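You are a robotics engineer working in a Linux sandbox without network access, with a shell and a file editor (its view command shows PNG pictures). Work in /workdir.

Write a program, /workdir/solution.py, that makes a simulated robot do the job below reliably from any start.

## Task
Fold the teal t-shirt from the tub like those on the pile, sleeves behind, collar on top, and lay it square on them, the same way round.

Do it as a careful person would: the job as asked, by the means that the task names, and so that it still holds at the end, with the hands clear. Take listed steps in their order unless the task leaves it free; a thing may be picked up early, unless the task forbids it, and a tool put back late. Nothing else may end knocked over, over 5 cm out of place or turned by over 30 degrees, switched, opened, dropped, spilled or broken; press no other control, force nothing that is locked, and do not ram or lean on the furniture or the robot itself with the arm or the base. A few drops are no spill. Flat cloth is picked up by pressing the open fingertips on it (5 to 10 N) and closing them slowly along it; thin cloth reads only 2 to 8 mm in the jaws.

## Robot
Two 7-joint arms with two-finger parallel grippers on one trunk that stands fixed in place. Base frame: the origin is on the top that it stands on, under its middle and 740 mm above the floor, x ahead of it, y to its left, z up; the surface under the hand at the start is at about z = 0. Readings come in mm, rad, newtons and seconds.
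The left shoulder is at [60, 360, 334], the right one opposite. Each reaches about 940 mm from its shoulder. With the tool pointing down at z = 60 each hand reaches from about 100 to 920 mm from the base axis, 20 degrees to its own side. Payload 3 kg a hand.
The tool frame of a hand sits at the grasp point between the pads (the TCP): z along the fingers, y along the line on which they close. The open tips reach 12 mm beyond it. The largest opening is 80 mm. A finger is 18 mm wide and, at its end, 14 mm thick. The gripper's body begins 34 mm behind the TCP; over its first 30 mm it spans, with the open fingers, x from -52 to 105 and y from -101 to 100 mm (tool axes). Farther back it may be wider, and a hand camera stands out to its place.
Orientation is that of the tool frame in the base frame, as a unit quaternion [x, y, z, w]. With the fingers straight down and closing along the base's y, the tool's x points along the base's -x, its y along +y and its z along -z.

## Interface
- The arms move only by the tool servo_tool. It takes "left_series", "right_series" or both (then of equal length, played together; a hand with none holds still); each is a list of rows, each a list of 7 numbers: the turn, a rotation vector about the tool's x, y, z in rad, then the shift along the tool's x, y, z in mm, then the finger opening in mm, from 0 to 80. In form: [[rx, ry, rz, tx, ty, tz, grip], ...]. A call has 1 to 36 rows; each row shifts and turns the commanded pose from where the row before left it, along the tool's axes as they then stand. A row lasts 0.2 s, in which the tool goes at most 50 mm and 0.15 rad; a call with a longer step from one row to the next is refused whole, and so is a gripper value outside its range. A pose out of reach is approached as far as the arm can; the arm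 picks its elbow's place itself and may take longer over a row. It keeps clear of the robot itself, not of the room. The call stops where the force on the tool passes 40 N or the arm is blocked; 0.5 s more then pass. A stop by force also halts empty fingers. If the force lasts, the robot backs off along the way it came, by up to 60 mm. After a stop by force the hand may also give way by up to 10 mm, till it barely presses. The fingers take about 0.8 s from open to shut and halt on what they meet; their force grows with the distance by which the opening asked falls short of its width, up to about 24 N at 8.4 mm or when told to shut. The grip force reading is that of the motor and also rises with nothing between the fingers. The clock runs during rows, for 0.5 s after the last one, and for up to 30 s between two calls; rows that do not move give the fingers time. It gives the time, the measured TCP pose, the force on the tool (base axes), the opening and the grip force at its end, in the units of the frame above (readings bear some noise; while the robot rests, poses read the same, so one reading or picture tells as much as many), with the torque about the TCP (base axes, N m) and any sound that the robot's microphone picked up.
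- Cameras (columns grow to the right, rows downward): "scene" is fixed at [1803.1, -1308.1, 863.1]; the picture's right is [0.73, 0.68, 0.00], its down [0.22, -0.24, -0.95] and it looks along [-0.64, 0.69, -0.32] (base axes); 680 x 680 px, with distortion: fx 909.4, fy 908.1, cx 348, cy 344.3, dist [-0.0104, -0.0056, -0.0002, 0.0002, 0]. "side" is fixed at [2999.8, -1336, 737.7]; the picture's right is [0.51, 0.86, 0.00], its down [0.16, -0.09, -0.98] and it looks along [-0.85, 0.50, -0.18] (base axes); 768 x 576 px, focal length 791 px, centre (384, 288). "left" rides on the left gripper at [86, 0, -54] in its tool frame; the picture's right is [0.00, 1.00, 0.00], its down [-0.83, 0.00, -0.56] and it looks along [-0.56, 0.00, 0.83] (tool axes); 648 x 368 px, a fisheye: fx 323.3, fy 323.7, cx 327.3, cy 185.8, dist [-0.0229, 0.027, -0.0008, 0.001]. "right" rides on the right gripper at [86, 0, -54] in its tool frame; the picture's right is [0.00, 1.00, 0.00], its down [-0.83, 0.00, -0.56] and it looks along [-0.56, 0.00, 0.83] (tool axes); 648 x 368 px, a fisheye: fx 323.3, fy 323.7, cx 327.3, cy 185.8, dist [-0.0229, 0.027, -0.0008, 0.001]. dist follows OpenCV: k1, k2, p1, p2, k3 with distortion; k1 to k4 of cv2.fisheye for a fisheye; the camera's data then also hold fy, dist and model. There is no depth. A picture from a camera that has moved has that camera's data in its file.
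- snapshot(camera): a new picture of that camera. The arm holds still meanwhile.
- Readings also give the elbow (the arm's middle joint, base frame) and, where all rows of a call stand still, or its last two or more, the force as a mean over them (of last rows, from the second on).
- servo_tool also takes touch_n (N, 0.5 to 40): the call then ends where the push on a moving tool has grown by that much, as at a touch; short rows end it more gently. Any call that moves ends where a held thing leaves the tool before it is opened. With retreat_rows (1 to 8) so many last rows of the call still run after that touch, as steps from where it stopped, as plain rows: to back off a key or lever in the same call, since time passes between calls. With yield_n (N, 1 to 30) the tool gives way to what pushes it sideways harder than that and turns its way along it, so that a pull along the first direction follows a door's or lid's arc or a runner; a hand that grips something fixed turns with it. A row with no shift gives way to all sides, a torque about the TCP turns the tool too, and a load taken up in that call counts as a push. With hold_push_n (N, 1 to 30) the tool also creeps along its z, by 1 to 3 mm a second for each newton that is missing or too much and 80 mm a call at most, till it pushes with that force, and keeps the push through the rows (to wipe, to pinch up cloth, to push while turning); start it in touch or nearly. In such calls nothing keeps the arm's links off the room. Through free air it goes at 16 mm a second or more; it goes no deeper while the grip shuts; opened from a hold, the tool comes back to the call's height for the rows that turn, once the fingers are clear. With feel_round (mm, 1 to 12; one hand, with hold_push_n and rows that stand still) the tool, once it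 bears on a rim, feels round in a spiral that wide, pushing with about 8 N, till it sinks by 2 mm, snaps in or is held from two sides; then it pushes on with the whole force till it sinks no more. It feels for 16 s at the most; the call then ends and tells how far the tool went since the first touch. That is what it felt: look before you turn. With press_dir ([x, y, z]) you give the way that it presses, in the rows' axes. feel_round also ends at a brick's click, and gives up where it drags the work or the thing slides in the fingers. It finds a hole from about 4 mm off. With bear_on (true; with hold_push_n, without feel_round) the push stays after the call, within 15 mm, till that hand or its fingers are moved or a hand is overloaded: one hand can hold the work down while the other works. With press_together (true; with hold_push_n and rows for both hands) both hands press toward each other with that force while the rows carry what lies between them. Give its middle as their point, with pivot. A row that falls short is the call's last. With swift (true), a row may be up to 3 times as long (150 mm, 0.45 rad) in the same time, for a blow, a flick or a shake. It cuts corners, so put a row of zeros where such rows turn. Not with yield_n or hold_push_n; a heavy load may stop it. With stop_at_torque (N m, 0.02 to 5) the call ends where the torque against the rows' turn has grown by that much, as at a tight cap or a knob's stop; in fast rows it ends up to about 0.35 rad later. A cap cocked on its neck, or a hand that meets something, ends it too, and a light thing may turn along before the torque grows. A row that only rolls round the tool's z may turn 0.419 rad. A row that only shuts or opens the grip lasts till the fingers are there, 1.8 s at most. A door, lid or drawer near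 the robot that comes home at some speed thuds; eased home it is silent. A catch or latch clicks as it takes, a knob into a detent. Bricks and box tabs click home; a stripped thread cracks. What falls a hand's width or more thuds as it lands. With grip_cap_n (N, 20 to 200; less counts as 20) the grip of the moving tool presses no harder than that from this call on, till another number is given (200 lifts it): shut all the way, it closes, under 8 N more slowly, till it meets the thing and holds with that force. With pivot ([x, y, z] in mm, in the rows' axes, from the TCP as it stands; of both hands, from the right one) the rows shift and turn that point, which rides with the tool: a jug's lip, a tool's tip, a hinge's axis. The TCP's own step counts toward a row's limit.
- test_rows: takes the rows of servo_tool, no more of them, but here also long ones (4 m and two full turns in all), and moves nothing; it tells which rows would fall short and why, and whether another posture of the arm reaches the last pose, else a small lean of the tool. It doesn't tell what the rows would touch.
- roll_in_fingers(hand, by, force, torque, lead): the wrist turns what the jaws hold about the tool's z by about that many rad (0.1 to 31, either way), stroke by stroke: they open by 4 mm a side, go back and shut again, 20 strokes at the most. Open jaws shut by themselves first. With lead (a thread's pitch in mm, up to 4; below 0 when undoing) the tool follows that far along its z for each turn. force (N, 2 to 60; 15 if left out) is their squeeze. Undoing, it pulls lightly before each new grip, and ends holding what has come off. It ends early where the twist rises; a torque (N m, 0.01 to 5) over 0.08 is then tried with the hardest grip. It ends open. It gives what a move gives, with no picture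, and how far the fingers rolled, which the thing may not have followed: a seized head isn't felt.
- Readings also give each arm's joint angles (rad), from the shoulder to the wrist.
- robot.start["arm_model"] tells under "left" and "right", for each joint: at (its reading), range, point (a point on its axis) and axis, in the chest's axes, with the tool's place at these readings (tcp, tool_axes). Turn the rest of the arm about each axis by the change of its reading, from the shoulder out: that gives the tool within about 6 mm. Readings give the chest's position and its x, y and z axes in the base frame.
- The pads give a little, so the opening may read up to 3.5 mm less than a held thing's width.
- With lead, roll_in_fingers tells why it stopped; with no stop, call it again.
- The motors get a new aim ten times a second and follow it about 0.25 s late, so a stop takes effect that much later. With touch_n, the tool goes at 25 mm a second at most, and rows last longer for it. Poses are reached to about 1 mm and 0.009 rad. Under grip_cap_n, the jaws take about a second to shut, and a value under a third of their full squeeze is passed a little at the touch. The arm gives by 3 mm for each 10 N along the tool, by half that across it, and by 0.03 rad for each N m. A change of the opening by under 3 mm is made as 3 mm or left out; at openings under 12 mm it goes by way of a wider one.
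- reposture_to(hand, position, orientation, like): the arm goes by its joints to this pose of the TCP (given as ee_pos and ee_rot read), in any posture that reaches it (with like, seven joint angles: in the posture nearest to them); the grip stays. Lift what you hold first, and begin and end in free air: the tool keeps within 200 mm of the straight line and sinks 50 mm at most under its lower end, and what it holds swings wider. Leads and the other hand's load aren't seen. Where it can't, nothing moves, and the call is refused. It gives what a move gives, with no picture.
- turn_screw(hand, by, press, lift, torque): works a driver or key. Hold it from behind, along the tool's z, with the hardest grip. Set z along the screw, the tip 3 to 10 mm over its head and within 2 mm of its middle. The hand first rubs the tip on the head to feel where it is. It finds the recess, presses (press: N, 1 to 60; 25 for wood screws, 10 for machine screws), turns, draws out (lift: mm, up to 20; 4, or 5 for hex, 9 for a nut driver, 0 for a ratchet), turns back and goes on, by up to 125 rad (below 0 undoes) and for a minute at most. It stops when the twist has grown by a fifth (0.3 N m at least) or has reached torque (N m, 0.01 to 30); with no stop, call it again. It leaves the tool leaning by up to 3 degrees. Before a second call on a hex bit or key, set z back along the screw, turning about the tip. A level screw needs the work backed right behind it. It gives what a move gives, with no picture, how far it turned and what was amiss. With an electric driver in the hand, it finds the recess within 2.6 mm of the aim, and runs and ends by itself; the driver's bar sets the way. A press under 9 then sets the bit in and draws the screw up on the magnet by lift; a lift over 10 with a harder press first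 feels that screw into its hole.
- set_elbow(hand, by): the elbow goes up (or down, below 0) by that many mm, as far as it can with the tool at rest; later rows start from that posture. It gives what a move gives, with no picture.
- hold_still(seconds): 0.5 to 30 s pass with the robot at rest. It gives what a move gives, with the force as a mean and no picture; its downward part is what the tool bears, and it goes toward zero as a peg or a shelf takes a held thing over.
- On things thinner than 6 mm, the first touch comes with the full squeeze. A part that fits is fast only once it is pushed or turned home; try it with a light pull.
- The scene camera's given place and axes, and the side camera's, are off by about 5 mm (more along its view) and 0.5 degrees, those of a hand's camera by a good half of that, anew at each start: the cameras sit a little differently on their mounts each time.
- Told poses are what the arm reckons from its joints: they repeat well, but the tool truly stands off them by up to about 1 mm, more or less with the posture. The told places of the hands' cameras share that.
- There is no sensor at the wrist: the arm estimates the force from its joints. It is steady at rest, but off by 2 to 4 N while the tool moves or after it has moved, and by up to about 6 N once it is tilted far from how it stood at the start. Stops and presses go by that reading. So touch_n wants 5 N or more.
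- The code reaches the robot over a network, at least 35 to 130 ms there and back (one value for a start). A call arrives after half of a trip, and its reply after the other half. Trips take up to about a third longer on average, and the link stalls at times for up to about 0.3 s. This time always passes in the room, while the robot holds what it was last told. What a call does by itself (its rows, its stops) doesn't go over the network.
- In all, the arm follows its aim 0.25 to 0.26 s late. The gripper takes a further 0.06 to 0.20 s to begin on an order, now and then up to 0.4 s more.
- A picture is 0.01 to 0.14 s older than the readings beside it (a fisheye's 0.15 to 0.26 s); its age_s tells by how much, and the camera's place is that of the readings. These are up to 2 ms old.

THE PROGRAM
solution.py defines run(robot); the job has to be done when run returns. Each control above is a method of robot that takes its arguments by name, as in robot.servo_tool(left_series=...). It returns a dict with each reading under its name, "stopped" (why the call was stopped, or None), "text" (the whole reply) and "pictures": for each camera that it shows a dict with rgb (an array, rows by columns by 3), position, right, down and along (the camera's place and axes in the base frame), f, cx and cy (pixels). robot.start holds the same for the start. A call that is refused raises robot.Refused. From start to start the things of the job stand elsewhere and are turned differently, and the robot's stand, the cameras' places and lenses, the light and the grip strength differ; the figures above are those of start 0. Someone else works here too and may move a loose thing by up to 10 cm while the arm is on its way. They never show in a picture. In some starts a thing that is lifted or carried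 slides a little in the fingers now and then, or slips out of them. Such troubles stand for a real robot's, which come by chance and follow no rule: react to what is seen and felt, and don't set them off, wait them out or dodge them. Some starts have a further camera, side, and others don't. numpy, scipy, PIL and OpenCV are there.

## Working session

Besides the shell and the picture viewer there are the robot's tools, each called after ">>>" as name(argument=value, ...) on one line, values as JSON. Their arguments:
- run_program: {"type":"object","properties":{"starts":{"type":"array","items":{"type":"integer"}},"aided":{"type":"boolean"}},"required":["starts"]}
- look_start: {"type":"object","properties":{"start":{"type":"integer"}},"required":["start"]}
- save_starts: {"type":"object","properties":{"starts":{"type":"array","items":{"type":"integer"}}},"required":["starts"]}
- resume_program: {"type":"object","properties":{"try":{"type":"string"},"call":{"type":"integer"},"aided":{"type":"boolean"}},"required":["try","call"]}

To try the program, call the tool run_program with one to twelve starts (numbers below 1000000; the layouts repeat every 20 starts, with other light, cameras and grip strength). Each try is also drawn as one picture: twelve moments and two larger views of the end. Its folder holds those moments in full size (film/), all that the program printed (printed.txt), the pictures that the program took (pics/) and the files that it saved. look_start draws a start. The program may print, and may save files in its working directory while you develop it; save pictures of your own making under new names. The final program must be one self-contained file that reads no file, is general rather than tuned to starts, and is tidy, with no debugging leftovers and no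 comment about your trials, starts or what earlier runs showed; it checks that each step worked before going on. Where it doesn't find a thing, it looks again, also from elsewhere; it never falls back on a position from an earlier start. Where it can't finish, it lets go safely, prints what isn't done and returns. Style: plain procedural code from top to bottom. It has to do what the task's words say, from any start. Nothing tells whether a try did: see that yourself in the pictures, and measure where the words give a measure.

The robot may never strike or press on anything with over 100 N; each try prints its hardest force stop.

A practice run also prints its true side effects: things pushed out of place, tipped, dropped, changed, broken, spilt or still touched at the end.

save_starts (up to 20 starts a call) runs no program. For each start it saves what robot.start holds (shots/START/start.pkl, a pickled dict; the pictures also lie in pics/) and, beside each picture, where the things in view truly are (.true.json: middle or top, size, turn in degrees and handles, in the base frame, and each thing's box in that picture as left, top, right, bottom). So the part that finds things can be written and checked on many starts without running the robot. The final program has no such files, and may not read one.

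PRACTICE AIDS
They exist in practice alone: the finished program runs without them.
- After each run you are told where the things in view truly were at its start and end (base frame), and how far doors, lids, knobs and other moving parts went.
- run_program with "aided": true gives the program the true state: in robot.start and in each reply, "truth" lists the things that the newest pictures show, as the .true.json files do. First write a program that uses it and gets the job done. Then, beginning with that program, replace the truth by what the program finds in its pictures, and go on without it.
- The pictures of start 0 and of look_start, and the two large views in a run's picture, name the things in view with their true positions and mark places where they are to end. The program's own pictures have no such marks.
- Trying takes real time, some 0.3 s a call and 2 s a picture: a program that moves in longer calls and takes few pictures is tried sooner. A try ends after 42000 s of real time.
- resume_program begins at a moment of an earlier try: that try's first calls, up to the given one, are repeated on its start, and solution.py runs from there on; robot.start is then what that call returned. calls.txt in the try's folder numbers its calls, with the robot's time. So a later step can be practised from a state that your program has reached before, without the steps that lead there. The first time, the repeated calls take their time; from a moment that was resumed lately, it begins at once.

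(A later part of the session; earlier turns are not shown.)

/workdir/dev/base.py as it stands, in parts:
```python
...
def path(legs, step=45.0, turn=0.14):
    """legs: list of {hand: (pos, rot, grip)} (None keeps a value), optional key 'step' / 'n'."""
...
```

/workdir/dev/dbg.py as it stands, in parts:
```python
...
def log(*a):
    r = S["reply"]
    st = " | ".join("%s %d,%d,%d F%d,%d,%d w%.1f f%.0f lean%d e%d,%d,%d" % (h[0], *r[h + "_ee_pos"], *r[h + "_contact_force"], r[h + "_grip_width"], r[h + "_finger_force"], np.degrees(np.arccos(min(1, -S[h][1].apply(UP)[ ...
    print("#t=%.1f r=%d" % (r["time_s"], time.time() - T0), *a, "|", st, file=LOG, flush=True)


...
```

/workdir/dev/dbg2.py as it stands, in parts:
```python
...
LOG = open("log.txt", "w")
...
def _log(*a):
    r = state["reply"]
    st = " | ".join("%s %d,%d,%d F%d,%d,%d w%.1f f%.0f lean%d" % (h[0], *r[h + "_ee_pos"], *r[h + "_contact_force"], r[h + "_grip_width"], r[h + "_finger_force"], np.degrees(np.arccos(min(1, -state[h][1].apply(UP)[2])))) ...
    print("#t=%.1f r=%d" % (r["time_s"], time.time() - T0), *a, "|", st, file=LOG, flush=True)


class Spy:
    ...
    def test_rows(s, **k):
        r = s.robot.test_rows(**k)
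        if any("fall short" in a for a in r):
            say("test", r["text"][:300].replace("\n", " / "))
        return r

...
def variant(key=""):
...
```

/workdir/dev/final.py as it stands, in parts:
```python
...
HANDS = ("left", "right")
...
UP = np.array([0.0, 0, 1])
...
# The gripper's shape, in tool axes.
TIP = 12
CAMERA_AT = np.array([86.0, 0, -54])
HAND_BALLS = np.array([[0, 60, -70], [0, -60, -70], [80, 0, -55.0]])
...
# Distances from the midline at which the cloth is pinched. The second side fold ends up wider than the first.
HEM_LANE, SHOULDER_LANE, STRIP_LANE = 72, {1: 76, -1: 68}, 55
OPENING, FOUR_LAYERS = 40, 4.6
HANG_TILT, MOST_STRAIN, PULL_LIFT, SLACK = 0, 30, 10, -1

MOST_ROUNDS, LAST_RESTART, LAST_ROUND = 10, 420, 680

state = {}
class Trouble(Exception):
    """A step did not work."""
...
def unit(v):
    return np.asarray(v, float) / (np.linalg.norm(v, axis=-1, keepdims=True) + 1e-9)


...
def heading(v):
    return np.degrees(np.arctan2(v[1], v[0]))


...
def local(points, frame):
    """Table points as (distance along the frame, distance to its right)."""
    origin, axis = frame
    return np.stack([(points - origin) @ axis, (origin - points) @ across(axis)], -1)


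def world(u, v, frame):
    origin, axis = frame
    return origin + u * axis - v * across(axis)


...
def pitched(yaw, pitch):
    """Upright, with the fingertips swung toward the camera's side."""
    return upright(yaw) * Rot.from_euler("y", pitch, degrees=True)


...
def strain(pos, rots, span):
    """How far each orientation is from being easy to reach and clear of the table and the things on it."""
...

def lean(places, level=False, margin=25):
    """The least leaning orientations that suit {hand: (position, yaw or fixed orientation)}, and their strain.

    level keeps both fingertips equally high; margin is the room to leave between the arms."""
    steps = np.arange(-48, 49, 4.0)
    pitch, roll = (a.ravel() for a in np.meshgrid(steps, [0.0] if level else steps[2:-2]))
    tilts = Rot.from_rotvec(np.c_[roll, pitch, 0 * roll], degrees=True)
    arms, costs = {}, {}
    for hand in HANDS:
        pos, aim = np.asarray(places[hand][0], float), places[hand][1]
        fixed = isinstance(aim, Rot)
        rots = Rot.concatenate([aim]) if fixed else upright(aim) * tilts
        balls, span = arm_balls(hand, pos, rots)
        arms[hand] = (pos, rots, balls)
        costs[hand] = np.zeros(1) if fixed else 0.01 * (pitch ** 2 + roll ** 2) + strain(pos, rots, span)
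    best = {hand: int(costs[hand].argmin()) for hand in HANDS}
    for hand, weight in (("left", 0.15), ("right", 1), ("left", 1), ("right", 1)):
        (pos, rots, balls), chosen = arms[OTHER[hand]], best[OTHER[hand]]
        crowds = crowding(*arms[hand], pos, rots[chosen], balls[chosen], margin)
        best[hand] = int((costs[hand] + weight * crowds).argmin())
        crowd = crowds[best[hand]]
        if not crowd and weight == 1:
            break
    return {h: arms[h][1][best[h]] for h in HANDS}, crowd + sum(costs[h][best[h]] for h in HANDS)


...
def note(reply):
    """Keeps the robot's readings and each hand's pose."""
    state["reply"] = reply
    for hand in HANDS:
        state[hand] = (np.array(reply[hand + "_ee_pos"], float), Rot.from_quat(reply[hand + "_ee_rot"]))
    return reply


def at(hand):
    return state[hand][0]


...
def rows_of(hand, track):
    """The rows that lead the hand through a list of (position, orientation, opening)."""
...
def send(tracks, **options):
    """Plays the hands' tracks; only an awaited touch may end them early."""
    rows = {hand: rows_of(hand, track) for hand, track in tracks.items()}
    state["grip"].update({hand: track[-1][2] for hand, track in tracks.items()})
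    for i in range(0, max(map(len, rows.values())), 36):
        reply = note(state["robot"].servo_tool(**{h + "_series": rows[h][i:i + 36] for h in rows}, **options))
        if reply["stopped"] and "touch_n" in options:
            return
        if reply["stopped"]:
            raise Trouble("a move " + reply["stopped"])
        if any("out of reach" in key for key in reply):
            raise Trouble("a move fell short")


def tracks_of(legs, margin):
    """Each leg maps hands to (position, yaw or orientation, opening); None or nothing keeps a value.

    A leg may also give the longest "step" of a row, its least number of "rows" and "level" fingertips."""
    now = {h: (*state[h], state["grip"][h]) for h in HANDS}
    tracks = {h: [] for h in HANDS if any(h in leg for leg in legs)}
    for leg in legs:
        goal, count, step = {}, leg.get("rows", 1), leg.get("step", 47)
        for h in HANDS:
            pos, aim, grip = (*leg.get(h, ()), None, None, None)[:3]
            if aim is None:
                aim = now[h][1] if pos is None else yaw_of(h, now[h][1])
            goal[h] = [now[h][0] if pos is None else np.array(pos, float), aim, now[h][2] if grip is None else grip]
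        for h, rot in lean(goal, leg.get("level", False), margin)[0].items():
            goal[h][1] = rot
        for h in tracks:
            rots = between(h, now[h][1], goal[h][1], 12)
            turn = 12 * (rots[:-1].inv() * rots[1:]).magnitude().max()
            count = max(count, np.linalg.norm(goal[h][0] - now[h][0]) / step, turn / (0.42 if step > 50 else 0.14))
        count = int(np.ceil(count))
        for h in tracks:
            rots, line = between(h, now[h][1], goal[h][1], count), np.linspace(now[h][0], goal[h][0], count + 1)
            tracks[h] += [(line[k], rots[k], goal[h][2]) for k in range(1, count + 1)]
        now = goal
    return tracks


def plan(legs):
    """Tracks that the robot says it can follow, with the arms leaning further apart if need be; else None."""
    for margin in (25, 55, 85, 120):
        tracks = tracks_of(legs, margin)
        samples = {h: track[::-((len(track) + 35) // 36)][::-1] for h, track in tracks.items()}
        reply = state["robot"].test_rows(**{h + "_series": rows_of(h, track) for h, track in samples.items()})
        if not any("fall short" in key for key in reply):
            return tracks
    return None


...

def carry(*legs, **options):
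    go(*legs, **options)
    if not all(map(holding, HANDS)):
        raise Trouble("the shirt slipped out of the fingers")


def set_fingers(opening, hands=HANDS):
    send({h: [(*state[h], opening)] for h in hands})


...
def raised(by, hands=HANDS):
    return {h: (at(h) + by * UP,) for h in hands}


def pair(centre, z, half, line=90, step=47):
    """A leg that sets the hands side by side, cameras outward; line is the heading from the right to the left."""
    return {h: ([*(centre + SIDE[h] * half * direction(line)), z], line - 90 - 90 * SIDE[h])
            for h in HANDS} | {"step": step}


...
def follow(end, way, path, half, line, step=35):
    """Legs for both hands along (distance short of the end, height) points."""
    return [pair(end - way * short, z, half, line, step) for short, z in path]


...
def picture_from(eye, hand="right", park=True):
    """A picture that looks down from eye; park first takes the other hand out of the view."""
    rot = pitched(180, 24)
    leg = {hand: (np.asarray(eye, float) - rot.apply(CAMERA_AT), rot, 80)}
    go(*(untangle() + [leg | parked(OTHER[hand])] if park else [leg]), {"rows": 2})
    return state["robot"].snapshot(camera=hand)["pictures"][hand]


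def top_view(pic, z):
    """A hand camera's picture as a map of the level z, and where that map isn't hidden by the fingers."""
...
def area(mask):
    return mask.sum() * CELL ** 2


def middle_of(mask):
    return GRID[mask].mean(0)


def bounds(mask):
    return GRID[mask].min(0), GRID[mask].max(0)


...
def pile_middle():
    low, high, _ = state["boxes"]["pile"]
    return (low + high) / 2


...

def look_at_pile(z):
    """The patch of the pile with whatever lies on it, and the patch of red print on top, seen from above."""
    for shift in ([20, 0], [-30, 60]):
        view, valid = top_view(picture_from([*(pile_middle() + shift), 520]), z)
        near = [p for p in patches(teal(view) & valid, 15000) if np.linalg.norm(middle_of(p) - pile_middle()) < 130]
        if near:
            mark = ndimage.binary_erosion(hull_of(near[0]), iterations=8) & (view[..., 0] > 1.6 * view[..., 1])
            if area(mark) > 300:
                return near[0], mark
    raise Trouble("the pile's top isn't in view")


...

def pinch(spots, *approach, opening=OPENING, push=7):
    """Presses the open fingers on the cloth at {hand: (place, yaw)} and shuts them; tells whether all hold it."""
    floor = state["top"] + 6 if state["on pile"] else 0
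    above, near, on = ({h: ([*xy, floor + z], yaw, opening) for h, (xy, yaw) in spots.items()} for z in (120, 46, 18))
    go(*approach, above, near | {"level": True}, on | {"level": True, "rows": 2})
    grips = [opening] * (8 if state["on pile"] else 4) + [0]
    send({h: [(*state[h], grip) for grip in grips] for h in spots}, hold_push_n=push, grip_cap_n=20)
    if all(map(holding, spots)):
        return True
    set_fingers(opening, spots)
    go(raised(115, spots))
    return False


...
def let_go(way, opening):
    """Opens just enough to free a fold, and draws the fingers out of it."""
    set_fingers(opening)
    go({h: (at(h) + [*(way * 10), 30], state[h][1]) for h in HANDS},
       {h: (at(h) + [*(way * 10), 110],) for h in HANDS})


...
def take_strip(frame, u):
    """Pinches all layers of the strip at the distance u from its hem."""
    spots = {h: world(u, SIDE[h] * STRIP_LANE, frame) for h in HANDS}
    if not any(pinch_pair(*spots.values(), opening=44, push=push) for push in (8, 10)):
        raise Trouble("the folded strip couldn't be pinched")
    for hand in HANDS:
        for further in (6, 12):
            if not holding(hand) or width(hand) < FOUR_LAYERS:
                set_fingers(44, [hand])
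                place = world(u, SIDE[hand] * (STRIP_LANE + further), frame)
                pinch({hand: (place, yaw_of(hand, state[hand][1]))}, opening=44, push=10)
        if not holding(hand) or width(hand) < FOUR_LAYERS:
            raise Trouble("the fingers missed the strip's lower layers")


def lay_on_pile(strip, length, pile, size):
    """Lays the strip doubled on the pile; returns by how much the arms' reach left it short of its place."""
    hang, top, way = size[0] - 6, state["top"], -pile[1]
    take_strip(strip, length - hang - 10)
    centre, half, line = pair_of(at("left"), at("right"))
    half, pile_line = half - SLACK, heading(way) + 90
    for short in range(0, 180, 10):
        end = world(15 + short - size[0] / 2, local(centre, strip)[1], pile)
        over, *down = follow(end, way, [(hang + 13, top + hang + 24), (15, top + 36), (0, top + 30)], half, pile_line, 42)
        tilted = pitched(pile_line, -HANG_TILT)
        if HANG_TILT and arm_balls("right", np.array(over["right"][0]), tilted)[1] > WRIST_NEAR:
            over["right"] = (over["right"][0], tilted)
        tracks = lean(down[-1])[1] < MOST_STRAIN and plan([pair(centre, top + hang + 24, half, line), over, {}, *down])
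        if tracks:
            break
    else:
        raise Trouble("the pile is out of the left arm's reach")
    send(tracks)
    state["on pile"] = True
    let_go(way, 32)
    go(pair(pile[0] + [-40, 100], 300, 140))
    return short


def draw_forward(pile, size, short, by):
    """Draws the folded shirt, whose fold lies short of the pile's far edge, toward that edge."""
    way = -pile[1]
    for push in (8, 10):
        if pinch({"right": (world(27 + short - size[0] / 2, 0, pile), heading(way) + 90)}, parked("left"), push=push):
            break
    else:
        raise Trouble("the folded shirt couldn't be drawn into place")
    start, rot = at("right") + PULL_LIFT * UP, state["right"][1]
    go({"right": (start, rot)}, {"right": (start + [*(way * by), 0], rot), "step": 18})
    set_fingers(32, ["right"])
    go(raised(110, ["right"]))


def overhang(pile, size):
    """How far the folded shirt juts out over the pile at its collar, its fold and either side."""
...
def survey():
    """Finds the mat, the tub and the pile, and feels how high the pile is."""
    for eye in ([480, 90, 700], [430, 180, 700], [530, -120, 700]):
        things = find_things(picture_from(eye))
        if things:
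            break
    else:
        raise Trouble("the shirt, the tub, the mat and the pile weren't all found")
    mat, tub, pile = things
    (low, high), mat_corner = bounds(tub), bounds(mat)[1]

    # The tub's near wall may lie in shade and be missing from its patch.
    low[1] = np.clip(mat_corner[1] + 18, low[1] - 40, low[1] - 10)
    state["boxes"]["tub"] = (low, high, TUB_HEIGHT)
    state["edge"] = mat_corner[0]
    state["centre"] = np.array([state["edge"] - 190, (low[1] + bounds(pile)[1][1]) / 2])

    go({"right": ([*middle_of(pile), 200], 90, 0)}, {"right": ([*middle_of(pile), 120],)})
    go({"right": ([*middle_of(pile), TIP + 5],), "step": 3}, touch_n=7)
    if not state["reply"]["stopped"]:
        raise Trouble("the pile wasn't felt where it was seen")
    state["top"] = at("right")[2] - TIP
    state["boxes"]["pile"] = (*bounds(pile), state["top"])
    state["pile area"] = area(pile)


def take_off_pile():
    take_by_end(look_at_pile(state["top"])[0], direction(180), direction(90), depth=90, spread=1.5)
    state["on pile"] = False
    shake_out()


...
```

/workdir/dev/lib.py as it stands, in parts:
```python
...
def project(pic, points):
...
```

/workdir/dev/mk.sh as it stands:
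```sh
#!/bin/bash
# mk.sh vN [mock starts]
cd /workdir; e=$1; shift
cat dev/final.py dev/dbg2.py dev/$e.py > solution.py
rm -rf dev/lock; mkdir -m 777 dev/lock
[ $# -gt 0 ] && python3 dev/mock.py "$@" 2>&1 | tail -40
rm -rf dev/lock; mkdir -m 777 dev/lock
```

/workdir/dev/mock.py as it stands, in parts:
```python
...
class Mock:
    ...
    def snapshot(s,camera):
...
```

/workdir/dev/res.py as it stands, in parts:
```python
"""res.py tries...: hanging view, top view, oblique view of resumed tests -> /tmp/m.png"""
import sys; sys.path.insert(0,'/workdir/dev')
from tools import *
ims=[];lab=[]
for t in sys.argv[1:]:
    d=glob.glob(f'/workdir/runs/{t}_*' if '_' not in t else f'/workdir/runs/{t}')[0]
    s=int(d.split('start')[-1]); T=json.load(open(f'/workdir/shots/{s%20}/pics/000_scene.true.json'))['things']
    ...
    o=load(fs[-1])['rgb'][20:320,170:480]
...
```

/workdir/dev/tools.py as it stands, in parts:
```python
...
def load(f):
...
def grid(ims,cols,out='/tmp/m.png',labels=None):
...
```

View /tmp/m.png

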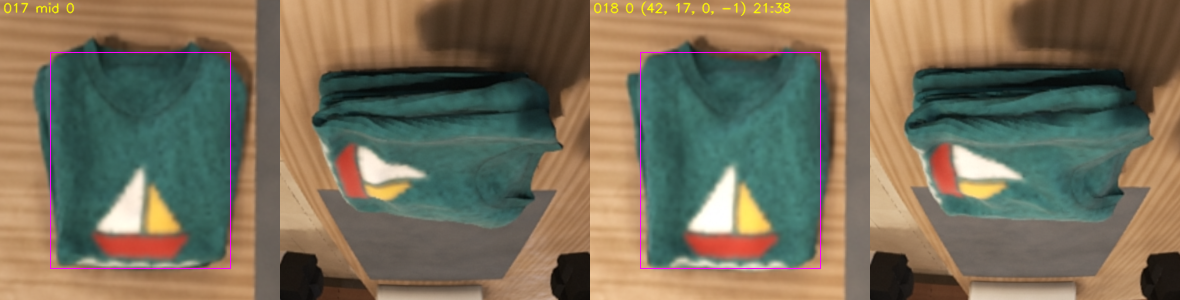

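```bash
cd /workdir; python3 - <<'E'
import sys; sys.path.insert(0,'dev')
from tools import *
ims=[]
for t in ('018','019'):
    p=load(f'runs/{t}_start134/pics/101_scene.png'); u,v=project(p,np.array([[353.,-275,190]]))[0].astype(int)
    ims.append(cv2.resize(p['rgb'][v-110:v+110,u-100:u+100],None,fx=2.5,fy=2.5,interpolation=cv2.INTER_CUBIC))
grid(ims,2)
E
```

```text
(no output)
```

View /tmp/m.png

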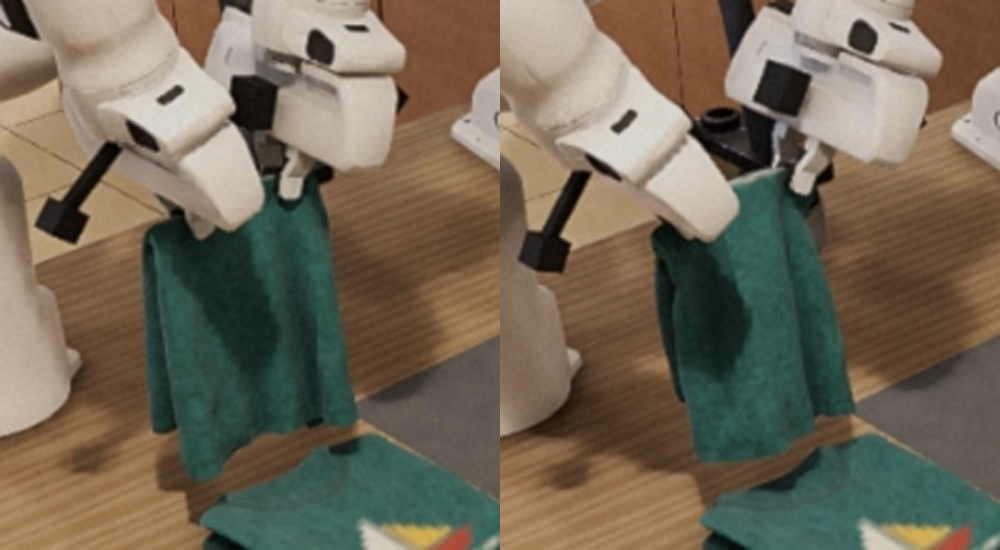

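```bash
cd /workdir; ls runs/018_start134/film; python3 - <<'E'
from PIL import Image
im=Image.open('runs/018_start134/film.png'); print(im.size)
w,h=im.size
im.crop((0,int(h*0.5),w,h)).save('/tmp/m.png')
E
grep -h "top_z" runs/017_start1{26,28,31,34,43,46,51,63}/log.txt | awk '{print $2}' | grep -E "centre:\([0-9]+,-[0-9]+,[56][0-9]\)" | cut -c1-36 | uniq; grep -n -B6 -A3 "blocked" runs/017_start156/log.txt | cut -c1-230
```

```text
00_0s.png
01_16s.png
02_34s.png
03_45s.png
04_64s.png
05_76s.png
06_93s.png
07_106s.png
08_129s.png
09_143s.png
10_163s.png
11_178s.png
(1280, 1000)
{centre:(529,-425,55),top_z:82,own_c
{centre:(489,-175,54),top_z:77,own_c
{centre:(444,-423,54),top_z:77,own_c
{centre:(484,-277,54),top_z:78,own_c
{centre:(497,-475,55),top_z:76,own_c
{centre:(526,-416,54),top_z:77,own_c
{centre:(437,-427,55),top_z:75,own_c
{centre:(492,-475,55),top_z:87,own_c
101-    snap right
102-    truth {centre:(353,132,7),top_z:25,own_corners:((585,122,2),(574,164,1),(234,71,1),(238,187,5)),lies_open:0.5,neck:(159,104,2)}
103-    <measure_pile (([390, -172],[-1, -02]),[219, 183])
104-    >lay_on_pile
105-    >take_strip
106-    >pinch {left:([370, 192],-86.5),right:([377, 82],93.5)}
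107:#t=170.4 r=5385 move 20 {} row 20 (left hand): the arm was blocked (arm near the other arm); the | l 371,190,57 F-1,0,-1 w43.7 f0 lean8 | r 378,82,55 F-1,1,0 w43.7 f0 lean0
108:    !pinch a move stopped in row 20 (left hand): the arm was blocked (arm near the other arm); the commanded pose is now the measur
109:    !take_strip a move stopped in row 20 (left hand): the arm was blocked (arm near the other arm); the commanded pose is now the measur
110:    !lay_on_pile a move stopped in row 20 (left hand): the arm was blocked (arm near the other arm); the commanded pose is now the measur
111-    >put_down
112-#t=171.2 r=5389 move 1 {}  | l 371,190,57 F-1,0,-1 w43.7 f0 lean8 | r 377,82,56 F-1,0,0 w43.7 f0 lean0
113-#t=172.0 r=5393 move 1 {}  | l 371,190,57 F-1,0,-1 w43.7 f0 lean8 | r 377,82,56 F-1,0,0 w43.7 f0 lean0
--
123-#t=187.3 r=5678 move 5 {'hold_push_n': 7, 'grip_cap_n': 20}  | l 188,198,17 F0,0,14 w5.9 f22 lean24 | r 182,56,18 F0,0,7 w3.6 f23 lean20
124-    <pinch True
125-    >shake_out
126-    >choose_lay
127-    <choose_lay ([260, 200],[-0.91, 0.42],65)
128-    >stretch
129:#t=189.1 r=5807 move 14 {} row 4 (left hand): the arm was blocked (arm near the other arm); the  | l 187,201,46 F-1,0,0 w5.7 f21 lean25 | r 184,57,46 F0,1,-1 w3.4 f23 lean10
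130:    !stretch a move stopped in row 4 (left hand): the arm was blocked (arm near the other arm); the commanded pose is now the measure
131:    !shake_out a move stopped in row 4 (left hand): the arm was blocked (arm near the other arm); the commanded pose is now the measure
132-    >put_down
133-#t=193.9 r=6200 move 18 {}  | l 341,244,95 F-2,0,0 w5.5 f21 lean11 | r 338,99,94 F0,1,0 w3.4 f23 lean0
134-#t=195.0 r=6253 move 1 {}  | l 341,244,95 F-2,1,0 w44.5 f0 lean11 | r 338,99,94 F0,1,0 w43.4 f0 lean0
```

View /tmp/m.png

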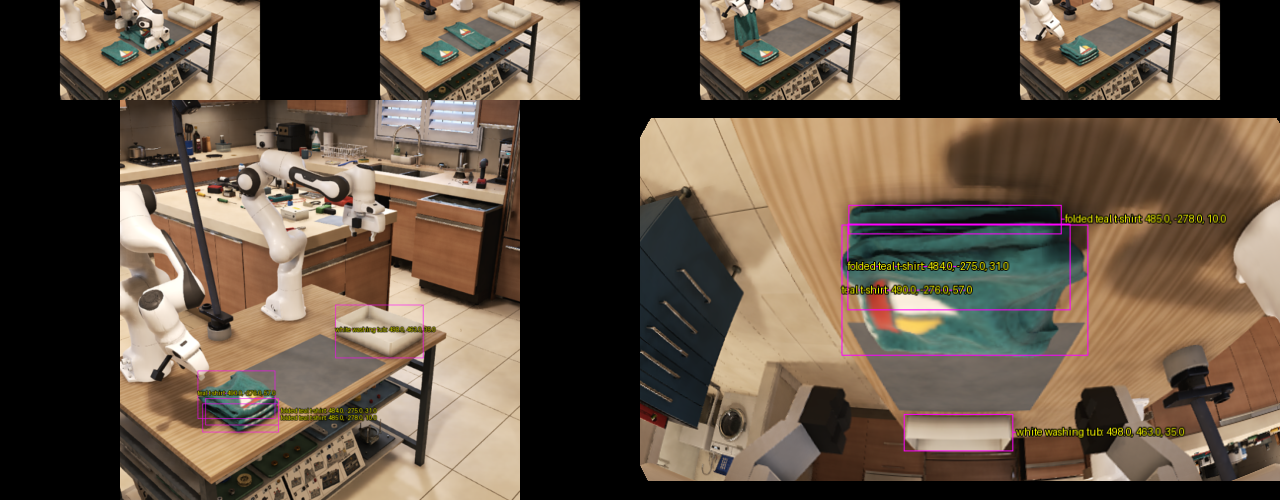

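```bash
cd /workdir; cp dev/final.py dev/final_017.py; python3 - <<'E'
s=open('dev/final.py').read()
def rep(a,b,n=1):
    global s
    assert s.count(a)==n,(a,s.count(a)); s=s.replace(a,b)
rep('''HEM_LANE, SHOULDER_LANE, STRIP_LANE = 72, {1: 76, -1: 68}, 55
OPENING, FOUR_LAYERS = 40, 4.6
HANG_TILT, MOST_STRAIN, PULL_LIFT, SLACK = 0, 30, 10, -1

MOST_ROUNDS''','''HEM_LANE, SHOULDER_LANE, STRIP_LANE = 72, {1: 79, -1: 71}, 42
OPENING, FOUR_LAYERS = 40, 4.6

# How far the hands lean apart to pinch the strip, and to carry it: leaning further swings its folded sides inward.
PINCH_SPLAY, CARRY_SPLAY = 16, 24

MARGINS, MOST_STRAIN = (25, 55, 85, 120), 25
PILE_EYE = 520
MOST_ROUNDS''')
rep('''def lean(places, level=False, margin=25):
    """The least leaning orientations that suit {hand: (position, yaw or fixed orientation)}, and their strain.

    level keeps both fingertips equally high; margin is the room to leave between the arms."""''',
'''def lean(places, margin=MARGINS[0], level=False, splay=0):
    """The least leaning orientations that suit {hand: (position, yaw or fixed orientation)}, and their strain.

    margin is the room to leave between the arms; level keeps both fingertips equally high;
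    splay is a wished lean toward the camera's side."""''')
rep('''0.01 * (pitch ** 2 + roll ** 2)''','''0.01 * ((pitch + splay) ** 2 + roll ** 2)''')
rep('''    """Plays the hands' tracks; only an awaited touch may end them early."""''',
'''    """Plays the hands' tracks to their end or to an awaited touch; returns False if the arms block each other."""''')
rep('''        if reply["stopped"] and "touch_n" in options:
            return
        if reply["stopped"]:
            raise Trouble("a move " + reply["stopped"])
        if any("out of reach" in key for key in reply):
            raise Trouble("a move fell short")
''','''        if "near the other arm" in (reply["stopped"] or ""):
            return False
        if reply["stopped"] and "touch_n" in options:
            break
        if reply["stopped"]:
            raise Trouble("a move " + reply["stopped"])
        if any("out of reach" in key for key in reply):
            raise Trouble("a move fell short")
    return True
''')
rep('''its least number of "rows" and "level" fingertips."""''','''its least number of "rows", "level" and "splay"."""''')
rep('''lean(goal, leg.get("level", False), margin)[0]''','''lean(goal, margin, leg.get("level", False), leg.get("splay", 0))[0]''')
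a=s.index('def plan(legs):'); b=s.index('def carry(')
s=s[:a]+'''def in_reach(tracks):
    samples = {h: track[::-((len(track) + 35) // 36)][::-1] for h, track in tracks.items()}
    reply = state["robot"].test_rows(**{h + "_series": rows_of(h, track) for h, track in samples.items()})
    return not any("fall short" in key for key in reply)


def go(*legs, **options):
    """Moves along the legs, with the arms leaning further apart if need be."""
    for margin in MARGINS:
        tracks = tracks_of(legs, margin)
        if in_reach(tracks) and send(tracks, **options):
            return
    raise Trouble("a move was out of the arms' reach")


'''+s[b:]
rep('''def look_at_pile(z):''','''def look_at_pile(z, aside=0):''')
rep('''    for shift in ([20, 0], [-30, 60]):
        view, valid = top_view(picture_from([*(pile_middle() + shift), 520]), z)''','''    for shift in ([20, aside], [-30, aside + 60]):
        view, valid = top_view(picture_from([*(pile_middle() + shift), PILE_EYE]), z)''')
rep('''def pinch(spots, *approach, opening=OPENING, push=7):''','''def pinch(spots, *approach, opening=OPENING, push=7, splay=0):''')
rep('''    above, near, on = ({h: ([*xy, floor + z], yaw, opening) for h, (xy, yaw) in spots.items()} for z in (120, 46, 18))
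''','''    above, near, on = ({h: ([*xy, floor + z], yaw, opening) for h, (xy, yaw) in spots.items()} | {"splay": splay}
                       for z in (120, 46, 18))
''')
rep('''    set_fingers(opening, spots)
    go(raised(115, spots))''','''    set_fingers(opening, spots)
    go(above)''')
rep('''    go({h: (at(h) + [*(way * 10), 30], state[h][1]) for h in HANDS},
       {h: (at(h) + [*(way * 10), 110],) for h in HANDS})''','''    go(*({h: (at(h) + [*(way * 10), z], state[h][1]) for h in HANDS} for z in (30, 110)))''')
rep('''opening=44, push=push) for push in (8, 10))''','''opening=44, push=push, splay=PINCH_SPLAY) for push in (8, 10))''')
rep('''opening=44, push=10)''','''opening=44, push=10, splay=PINCH_SPLAY)''')
a=s.index('    half, pile_line = half - SLACK'); b=s.index('    state["on pile"] = True')
s=s[:a]+'''    high, half, pile_line = top + hang + 24, half + 1, heading(way) + 90
    for short in range(0, 180, 10):
        end = world(15 + short - size[0] / 2, local(centre, strip)[1], pile)
        over, *down = follow(end, way, [(hang + 13, high), (15, top + 36), (0, top + 30)], half, pile_line, 42)
        legs = [leg | {"splay": CARRY_SPLAY} for leg in (pair(centre, high, half, line), over, {})]
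        legs += [leg | {"splay": PINCH_SPLAY} for leg in down]
        easy = lean(down[-1], splay=PINCH_SPLAY)[1] < MOST_STRAIN
        if easy and any(in_reach(tracks_of(legs, margin)) for margin in MARGINS):
            break
    else:
        raise Trouble("the pile is out of the left arm's reach")
    go(*legs)
'''+s[b:]
rep('at("right") + PULL_LIFT * UP','at("right") + 10 * UP')
rep('''"""Finds the mat, the tub and the pile, and feels how high the pile is."""''','''"""Finds the mat, the tub and the pile."""''')
a=s.index('    go({"right": ([*middle_of(pile), 200], 90, 0)}'); b=s.index('def take_off_pile')
s=s[:a]+'''    # The pile's height follows from how far its print shifts between two pictures.
    state["boxes"]["pile"] = (*bounds(pile), 0)
    views = [(middle_of(look_at_pile(0, aside)[1])[1], at("right")[1]) for aside in (140, -140)]
    shift, baseline = np.subtract(*views)
    state["top"] = PILE_EYE * shift / (shift - baseline)
    state["boxes"]["pile"] = (*bounds(pile), state["top"])
    state["pile area"] = area(pile)


'''+s[b:]
rep('TIP = 12\n','')
open('dev/final.py','w').write(s)
s=open('dev/dbg2.py').read()
s=s.replace('''lean%d" % (h[0],''','''lean%d e%d,%d,%d" % (h[0],''').replace('''-state[h][1].apply(UP)[2])))) for h''','''-state[h][1].apply(UP)[2]))), *r[h + "_elbow"]) for h''')
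open('dev/dbg2.py','w').write(s)
E
grep -n "TIP" dev/final.py; cat > dev/v0.py <<'E'


def setup():
    pass
E
dev/mk.sh v0 0 2 3 5 6 11 12 14 16; grep -h survey /tmp/log.txt; grep -A12 ">take_strip" /tmp/log.txt | cut -c1-180
```

```text
The shirt is folded and lies on the pile.
0 t=145 cpu=8 ['([410,', '([680,', '0'] ['11', '12'] 
The shirt is folded and lies on the pile.
2 t=143 cpu=8 ['([390,', '([620,', '0'] ['11', '12'] 
The shirt is folded and lies on the pile.
3 t=142 cpu=8 ['([360,', '([620,', '110'] ['11', '12'] t=11 right q7 t=9 right q7
The shirt is folded and lies on the pile.
5 t=144 cpu=8 ['([340,', '([570,', '0'] ['11', '12'] 
The shirt is folded and lies on the pile.
6 t=142 cpu=5 ['([420,', '([670,', '70'] ['11', '12'] t=10 right q7 t=8 right q7
The shirt is folded and lies on the pile.
11 t=130 cpu=6 ['([310,', '([570,', '0'] ['11', '12'] t=10 right q7 t=8 right q7
The shirt is folded and lies on the pile.
12 t=145 cpu=7 ['([420,', '([680,', '0'] ['11', '12'] t=46 ARMS -10
The shirt is folded and lies on the pile.
14 t=128 cpu=4 ['([390,', '([620,', '0'] ['11', '12'] 
The shirt is folded and lies on the pile.
16 t=146 cpu=5 ['([250,', '([530,', '0'] ['11', '12'] t=39 left wrist 220 t=45 ARMS -10 t=45 ARMS -20
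    survey edge 554 centre [364, 169] {tub:([226, 430],[546, 706],72),pile:([264, -284],[494, -92],43.4)} top 43.4
    >take_strip
    >pinch {left:([367, 162],-90.1),right:([367, 78],89.9)}
#t=127.7 r=4 move 20 {}  | l 367,161,18 F0,0,0 w44.0 f0 lean15 e44,356,659 | r 366,77,18 F0,0,0 w44.0 f0 lean15 e241,-255,584
#t=129.2 r=4 move 5 {'hold_push_n': 8, 'grip_cap_n': 20}  | l 367,161,18 F0,0,0 w5.5 f0 lean15 e44,356,659 | r 366,77,18 F0,0,0 w5.5 f0 lean15 e241,-255,584
    <pinch True
#t=134.3 r=5 move 23 {}  | l 477,-132,73 F0,0,0 w5.5 f0 lean15 e44,356,659 | r 477,-218,73 F0,0,0 w5.5 f0 lean15 e241,-255,584
#t=135.0 r=5 move 1 {}  | l 477,-132,73 F0,0,0 w32.0 f0 lean15 e44,356,659 | r 477,-218,73 F0,0,0 w32.0 f0 lean15 e241,-255,584
#t=136.1 r=5 move 3 {}  | l 487,-132,183 F0,0,0 w32.0 f0 lean15 e44,356,659 | r 487,-218,183 F0,0,0 w32.0 f0 lean15 e241,-255,584
#t=137.8 r=5 move 6 {}  | l 344,65,300 F0,0,0 w32.0 f0 lean0 e44,356,659 | r 344,-215,300 F0,0,0 w32.0 f0 lean0 e241,-255,584
    <lay_on_pile 0
    >overhang
#t=141.1 r=5 move 14 {}  | l 380,480,420 F0,0,0 w80.0 f0 lean0 e44,356,659 | r 347,-175,435 F0,0,0 w80.0 f0 lean24 e241,-255,584
    snap right
```

```bash
cd /workdir; sed -i 's/for aside in (140, -140)/for aside in (200, -20)/' dev/final.py; cat > dev/v18.py <<'E'


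def setup():
    pass


def run(robot):
    spy = Spy(robot)
    a = np.array
    state.update({"robot": spy, "grip": dict.fromkeys(HANDS, 80), "on pile": False, "edge": 654, "centre": a([464., 68]), "top": 41.0,
                  "boxes": {"tub": (a([332., 326]), a([652., 638]), 72), "pile": (a([376., -364]), a([592., -184]), 41)}})
    note(robot.start)
    strip, length, pile, size = (a([653., 5]), unit([-0.996, 0.092])), 420, (a([484., -274]), a([-1., 0])), a([217., 181])
    v = variant()
    g = globals()
    g["STRIP_LANE"], g["PINCH_SPLAY"], g["CARRY_SPLAY"], press = VARIANTS[v]
    print("VARIANT", VARIANTS[v], time.strftime("%H:%M"))
    try:
        lay_on_pile(strip, length, pile, size)
        print("jut", overhang(pile, size).round())
        def side_look():
            r = pitched(90, -20)
            go({"right": (np.array([*pile_middle(), 50]) - 330 * r.apply([-0.56, 0, 0.83]) - r.apply(CAMERA_AT), r)})
            spy.snapshot(camera="right")
        side_look()
        if press:
            for u in (-95, -50):
                xy = world(u, 0, pile)
                go({"right": ([*xy, 130], 0, 80)}, {"right": ([*xy, 66], 0)})
                send({"right": [(*state["right"], 80)] * 3}, hold_push_n=12)
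                go(raised(80, ["right"]))
            print("jut", overhang(pile, size).round())
            side_look()
    except Exception:
        traceback.print_exc(file=LOG)
        LOG.flush()
        print("EXC", traceback.format_exc()[-250:])
    print(time.strftime("%H:%M"))


VARIANTS = [(42, 16, 24, 0), (48, 12, 24, 0), (42, 16, 28, 0)]
E
dev/mk.sh v18; python3 - <<'E'
import sys; sys.path.insert(0,'/workdir/dev')
import mock, numpy as np
for i in range(3):
    m=mock.load(); r=mock.Mock(14); r.polys=lambda s:[([(376,-364),(592,-364),(592,-184),(376,-184)],40,(40,110,100)),([(560,-304),(580,-304),(580,-244),(560,-244)],40,(200,40,30))]
    r.start['left_ee_pos']=r.st['left_ee_pos']=[380,479,419]; r.start['right_ee_pos']=r.st['right_ee_pos']=[445,-287,434]
    m.run(r); print(r.warn)
E
dev/mk.sh v18
```

```text
VARIANT (42, 16, 24, 0) 22:04
jut [-2. -2. -2. -2.]
22:04
set()
VARIANT (48, 12, 24, 0) 22:04
jut [-2. -2. -2. -2.]
22:04
set()
VARIANT (42, 16, 28, 0) 22:04
jut [-2. -2. -2. -2.]
22:04
set()
```

>>> resume_program(try="017_start134", call=70, aided=true)

```text
start 134: the program ran to its end; ended at 172 s after 17 calls; force stops 0; side effects: none; picture: runs/020_start134/film.png
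truly, at the start (base frame, mm): teal t-shirt middle [463.0, 200.0, 31.0], its own corners (two of the hem, then the upper outer ends) [[454.0, 233.0, 8.0], [446.0, 207.0, 1.0], [375.0, 146.0, 1.0], [565.0, 223.0, 2.0]], the middle of its top edge [479.0, 155.0, 2.0], 21% lying open; white washing tub middle [498.0, 463.0, 35.0], turned 90.0 degrees; folded teal t-shirt middle [484.0, -275.0, 31.0], turned 91.0 degrees; folded teal t-shirt middle [485.0, -278.0, 10.0], turned 89.0 degrees
truly, at the end (base frame, mm): teal t-shirt middle [488.0, -274.0, 58.0], its own corners (two of the hem, then the upper outer ends) [[405.0, -312.0, 68.0], [414.0, -226.0, 71.0], [424.0, -288.0, 61.0], [440.0, -222.0, 78.0]], the middle of its top edge [380.0, -273.0, 52.0], 25% lying open; folded teal t-shirt middle [484.0, -275.0, 31.0], turned 91.0 degrees; folded teal t-shirt middle [485.0, -278.0, 10.0], turned 89.0 degrees; white washing tub middle [498.0, 463.0, 35.0], turned 90.0 degrees
VARIANT (42, 16, 24, 0) 22:05
jut [10. -4. 12. -4.]
22:12
```

>>> resume_program(try="017_start134", call=70, aided=true)

```text
start 134: the program ran to its end; ended at 172 s after 17 calls; force stops 0; side effects: none; picture: runs/021_start134/film.png
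truly, at the start (base frame, mm): teal t-shirt middle [463.0, 200.0, 31.0], its own corners (two of the hem, then the upper outer ends) [[454.0, 233.0, 8.0], [446.0, 207.0, 1.0], [375.0, 146.0, 1.0], [565.0, 223.0, 2.0]], the middle of its top edge [479.0, 155.0, 2.0], 21% lying open; white washing tub middle [498.0, 463.0, 35.0], turned 90.0 degrees; folded teal t-shirt middle [484.0, -275.0, 31.0], turned 91.0 degrees; folded teal t-shirt middle [485.0, -278.0, 10.0], turned 89.0 degrees
truly, at the end (base frame, mm): teal t-shirt middle [488.0, -276.0, 56.0], its own corners (two of the hem, then the upper outer ends) [[392.0, -312.0, 55.0], [382.0, -248.0, 53.0], [440.0, -290.0, 55.0], [438.0, -223.0, 73.0]], the middle of its top edge [379.0, -269.0, 51.0], 27% lying open; folded teal t-shirt middle [484.0, -275.0, 31.0], turned 91.0 degrees; folded teal t-shirt middle [485.0, -278.0, 10.0], turned 89.0 degrees; white washing tub middle [498.0, 463.0, 35.0], turned 90.0 degrees
VARIANT (48, 12, 24, 0) 22:13
jut [10. -4.  6. 10.]
22:19
```

```bash
cd /workdir; python3 dev/res.py 017_start134 018 020 021; for t in 020 021; do grep -E "^#|test" runs/${t}_start134/log.txt | head -5 | cut -c1-200; grep truth runs/${t}_start134/log.txt | tail -1; done
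```

```text
#t=151.7 r=32 move 21 {}  | l 457,65,18 F0,0,1 w44.0 f0 lean16 e284,296,563 | r 450,-17,19 F0,0,3 w43.8 f0 lean16 e276,-258,558
#t=154.3 r=107 move 5 {'hold_push_n': 8, 'grip_cap_n': 20}  | l 458,65,18 F0,0,9 w5.9 f16 lean15 e283,295,563 | r 451,-16,18 F0,0,8 w6.9 f18 lean15 e275,-257,557
#t=160.2 r=294 move 23 {}  | l 576,-230,67 F-2,0,2 w5.7 f15 lean16 e321,183,420 | r 577,-314,67 F-2,0,1 w6.6 f18 lean16 e263,-375,590
#t=161.4 r=340 move 1 {}  | l 576,-230,67 F-1,0,1 w31.6 f0 lean16 e321,183,420 | r 577,-314,66 F0,0,0 w31.5 f0 lean16 e263,-375,589
#t=163.0 r=378 move 3 {}  | l 586,-231,177 F0,1,0 w31.8 f0 lean16 e308,196,468 | r 587,-314,176 F1,0,0 w31.6 f0 lean16 e198,-366,630
    truth {centre:(488,-274,58),top_z:84,own_corners:((405,-312,68),(414,-226,71),(424,-288,61),(440,-222,78)),lies_open:0.25,neck:(380,-273,52)}
#t=151.7 r=32 move 21 {}  | l 458,71,18 F0,1,1 w44.0 f0 lean12 e278,288,566 | r 449,-23,19 F0,-1,2 w43.8 f0 lean12 e269,-254,562
#t=154.3 r=101 move 5 {'hold_push_n': 8, 'grip_cap_n': 20}  | l 458,70,18 F0,0,9 w5.5 f15 lean12 e277,289,566 | r 450,-22,18 F1,0,7 w7.4 f11 lean12 e270,-254,561
#t=160.2 r=281 move 23 {}  | l 577,-225,66 F-2,-1,2 w5.5 f15 lean12 e318,178,418 | r 577,-321,68 F-1,0,0 w7.1 f11 lean11 e261,-380,591
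#t=161.4 r=328 move 1 {}  | l 577,-225,66 F-1,0,1 w32.2 f0 lean12 e318,178,418 | r 577,-321,68 F0,0,0 w32.1 f0 lean11 e261,-380,591
#t=162.8 r=364 move 3 {}  | l 587,-224,176 F-1,0,0 w32.3 f0 lean11 e306,190,465 | r 587,-320,178 F1,0,0 w32.1 f0 lean11 e196,-367,630
    truth {centre:(488,-276,56),top_z:79,own_corners:((392,-312,55),(382,-248,53),(440,-290,55),(438,-223,73)),lies_open:0.27,neck:(379,-269,51)}
```

View /tmp/m.png

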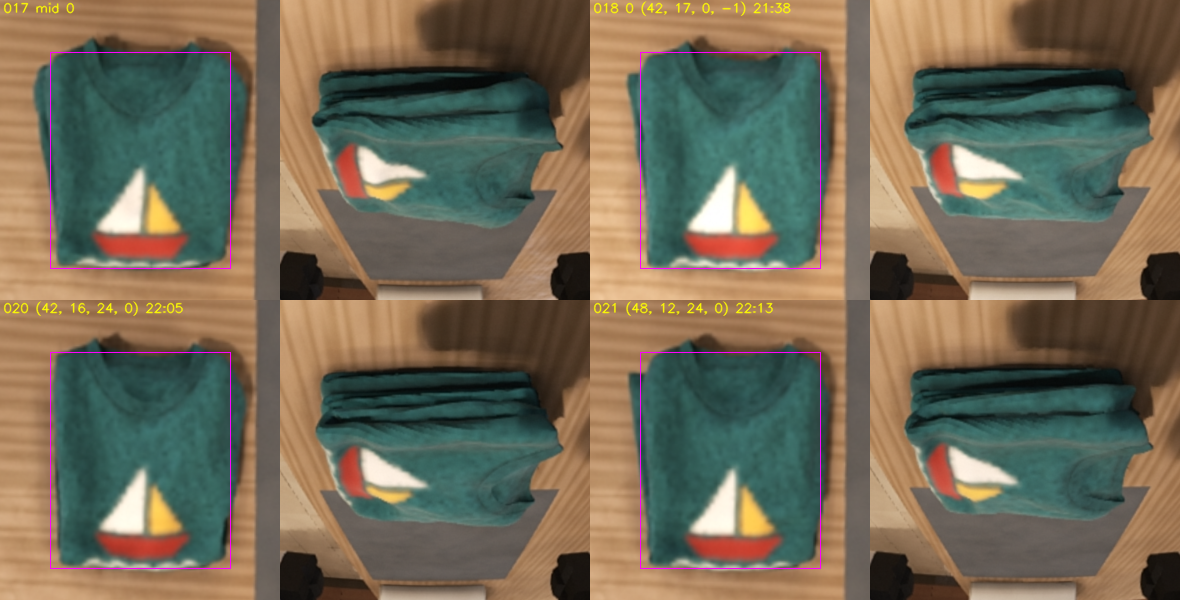

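```bash
cd /workdir; python3 - <<'E'
s=open('dev/final.py').read()
def rep(a,b,n=1):
    global s
    assert s.count(a)==n,(a,s.count(a)); s=s.replace(a,b)
rep('''        over, *down = follow(end, way, [(hang + 13, high), (15, top + 36), (0, top + 30)], half, pile_line, 42)
        legs = [leg | {"splay": CARRY_SPLAY} for leg in (pair(centre, high, half, line), over, {})]
        legs += [leg | {"splay": PINCH_SPLAY} for leg in down]
        easy = lean(down[-1], splay=PINCH_SPLAY)[1] < MOST_STRAIN
''','''        legs = [pair(centre, high, half, line), *follow(end, way, path, half, pile_line, 42)]
        legs = [leg | {"splay": CARRY_SPLAY if i < 4 else PINCH_SPLAY} for i, leg in enumerate(legs)]
        easy = lean(legs[-1], splay=PINCH_SPLAY)[1] < MOST_STRAIN
''')
rep('''    for short in range(0, 180, 10):
''','''
    # The hanging ends first brush the pile's near edge, so that they trail flat.
    path = [(hang + 25, high), (hang + 25, high - 20), (hang - 15, high - 36), (15, top + 36), (0, top + 30)]
    for short in range(0, 180, 10):
''')
open('dev/final.py','w').write(s)
E
sed -i 's/^VARIANTS = .*/VARIANTS = [(46, 12, 24, 1), (42, 16, 24, 0), (46, 12, 20, 0)]/' dev/v18.py
dev/mk.sh v18; python3 - <<'E'
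import sys; sys.path.insert(0,'/workdir/dev')
import mock, numpy as np
for i in range(2):
    m=mock.load(); r=mock.Mock(14); r.polys=lambda s:[([(376,-364),(592,-364),(592,-184),(376,-184)],40,(40,110,100)),([(560,-304),(580,-304),(580,-244),(560,-244)],40,(200,40,30))]
    r.start['left_ee_pos']=r.st['left_ee_pos']=[380,479,419]; r.start['right_ee_pos']=r.st['right_ee_pos']=[445,-287,434]
    m.run(r); print(r.warn)
E
dev/mk.sh v18
```

```text
VARIANT (46, 12, 24, 1) 22:21
jut [-2. -2. -2. -2.]
jut [-2. -2. -2. -2.]
22:21
set()
VARIANT (42, 16, 24, 0) 22:21
jut [-2. -2. -2. -2.]
22:21
set()
```

>>> resume_program(try="017_start134", call=70, aided=true)

```text
start 134: the program ran to its end; ended at 197 s after 33 calls; force stops 0; side effects: none; picture: runs/022_start134/film.png
truly, at the start (base frame, mm): teal t-shirt middle [463.0, 200.0, 31.0], its own corners (two of the hem, then the upper outer ends) [[454.0, 233.0, 8.0], [446.0, 207.0, 1.0], [375.0, 146.0, 1.0], [565.0, 223.0, 2.0]], the middle of its top edge [479.0, 155.0, 2.0], 21% lying open; white washing tub middle [498.0, 463.0, 35.0], turned 90.0 degrees; folded teal t-shirt middle [484.0, -275.0, 31.0], turned 91.0 degrees; folded teal t-shirt middle [485.0, -278.0, 10.0], turned 89.0 degrees
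truly, at the end (base frame, mm): teal t-shirt middle [490.0, -272.0, 55.0], its own corners (two of the hem, then the upper outer ends) [[394.0, -307.0, 59.0], [385.0, -239.0, 50.0], [446.0, -291.0, 58.0], [449.0, -211.0, 71.0]], the middle of its top edge [381.0, -267.0, 51.0], 27% lying open; folded teal t-shirt middle [484.0, -275.0, 31.0], turned 91.0 degrees; folded teal t-shirt middle [485.0, -278.0, 10.0], turned 89.0 degrees; white washing tub middle [498.0, 463.0, 35.0], turned 90.0 degrees
VARIANT (46, 12, 24, 1) 22:22
jut [12. -4. 14.  2.]
jut [10. -0. 14.  2.]
22:35
```

>>> resume_program(try="017_start134", call=70, aided=true)

```text
start 134: the program ran to its end; ended at 173 s after 17 calls; force stops 0; side effects: none; picture: runs/023_start134/film.png
truly, at the start (base frame, mm): teal t-shirt middle [463.0, 200.0, 31.0], its own corners (two of the hem, then the upper outer ends) [[454.0, 233.0, 8.0], [446.0, 207.0, 1.0], [375.0, 146.0, 1.0], [565.0, 223.0, 2.0]], the middle of its top edge [479.0, 155.0, 2.0], 21% lying open; white washing tub middle [498.0, 463.0, 35.0], turned 90.0 degrees; folded teal t-shirt middle [484.0, -275.0, 31.0], turned 91.0 degrees; folded teal t-shirt middle [485.0, -278.0, 10.0], turned 89.0 degrees
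truly, at the end (base frame, mm): teal t-shirt middle [488.0, -276.0, 56.0], its own corners (two of the hem, then the upper outer ends) [[399.0, -306.0, 66.0], [383.0, -247.0, 57.0], [430.0, -296.0, 64.0], [443.0, -217.0, 71.0]], the middle of its top edge [378.0, -272.0, 56.0], 25% lying open; folded teal t-shirt middle [484.0, -275.0, 31.0], turned 91.0 degrees; folded teal t-shirt middle [485.0, -278.0, 10.0], turned 89.0 degrees; white washing tub middle [498.0, 463.0, 35.0], turned 90.0 degrees
VARIANT (42, 16, 24, 0) 22:37
jut [10. -4.  2. -4.]
22:44
```

```bash
cd /workdir; python3 dev/res.py 022 023; for t in 022 023; do grep -E "^#|test" runs/${t}_start134/log.txt | head -3 | cut -c1-200; grep -E "truth|hold_push" runs/${t}_start134/log.txt | cut -c1-200 | uniq; done
```

```text
#t=151.7 r=39 move 21 {}  | l 458,68,18 F0,1,0 w44.0 f0 lean12 e278,287,566 | r 449,-21,19 F0,-1,2 w43.8 f0 lean12 e269,-253,561
#t=158.1 r=255 move 5 {'hold_push_n': 8, 'grip_cap_n': 20}  | l 458,68,18 F-1,0,8 w5.7 f17 lean11 e277,287,566 | r 450,-20,18 F0,0,8 w7.6 f10 lean12 e270,-254,560
#t=164.4 r=465 move 24 {}  | l 577,-225,68 F-1,0,0 w5.5 f16 lean12 e317,177,418 | r 576,-319,68 F-1,1,2 w7.4 f10 lean12 e261,-376,591
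#t=158.1 r=255 move 5 {'hold_push_n': 8, 'grip_cap_n': 20}  | l 458,68,18 F-1,0,8 w5.7 f17 lean11 e277,287,566 | r 450,-20,18 F0,0,8 w7.6 f10 lean12 e270,-254,560
    truth {centre:(489,-272,56),top_z:80,own_corners:((393,-307,59),(385,-239,50),(446,-291,57),(448,-212,71)),lies_open:0.27,neck:(380,-268,51)}
#t=181.9 r=647 move 3 {'hold_push_n': 12}  | l 379,480,419 F0,0,0 w79.9 f0 lean0 e-81,346,627 | r 579,-273,61 F-1,0,9 w79.9 f0 lean0 e262,-312,586
#t=186.0 r=746 move 3 {'hold_push_n': 12}  | l 379,480,419 F0,0,0 w79.9 f0 lean0 e-81,346,627 | r 534,-273,62 F-3,0,10 w79.9 f0 lean0 e241,-315,601
    truth {centre:(490,-272,55),top_z:79,own_corners:((394,-307,59),(385,-239,50),(446,-291,58),(449,-211,71)),lies_open:0.27,neck:(381,-267,51)}
#t=151.7 r=33 move 21 {}  | l 458,65,18 F0,0,1 w44.0 f0 lean15 e283,295,563 | r 450,-17,19 F0,0,2 w43.8 f0 lean16 e275,-258,558
#t=154.7 r=124 move 5 {'hold_push_n': 8, 'grip_cap_n': 20}  | l 458,64,18 F0,0,7 w6.3 f16 lean16 e284,297,562 | r 450,-16,18 F-1,0,8 w6.4 f18 lean16 e275,-257,557
#t=161.1 r=306 move 24 {}  | l 576,-231,66 F-1,0,0 w5.7 f15 lean15 e320,181,419 | r 577,-315,67 F-2,1,3 w6.2 f18 lean15 e263,-369,590
#t=154.7 r=124 move 5 {'hold_push_n': 8, 'grip_cap_n': 20}  | l 458,64,18 F0,0,7 w6.3 f16 lean16 e284,297,562 | r 450,-16,18 F-1,0,8 w6.4 f18 lean16 e275,-257,557
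    truth {centre:(488,-276,56),top_z:79,own_corners:((399,-306,66),(383,-247,57),(430,-296,64),(443,-217,71)),lies_open:0.25,neck:(378,-272,56)}
```

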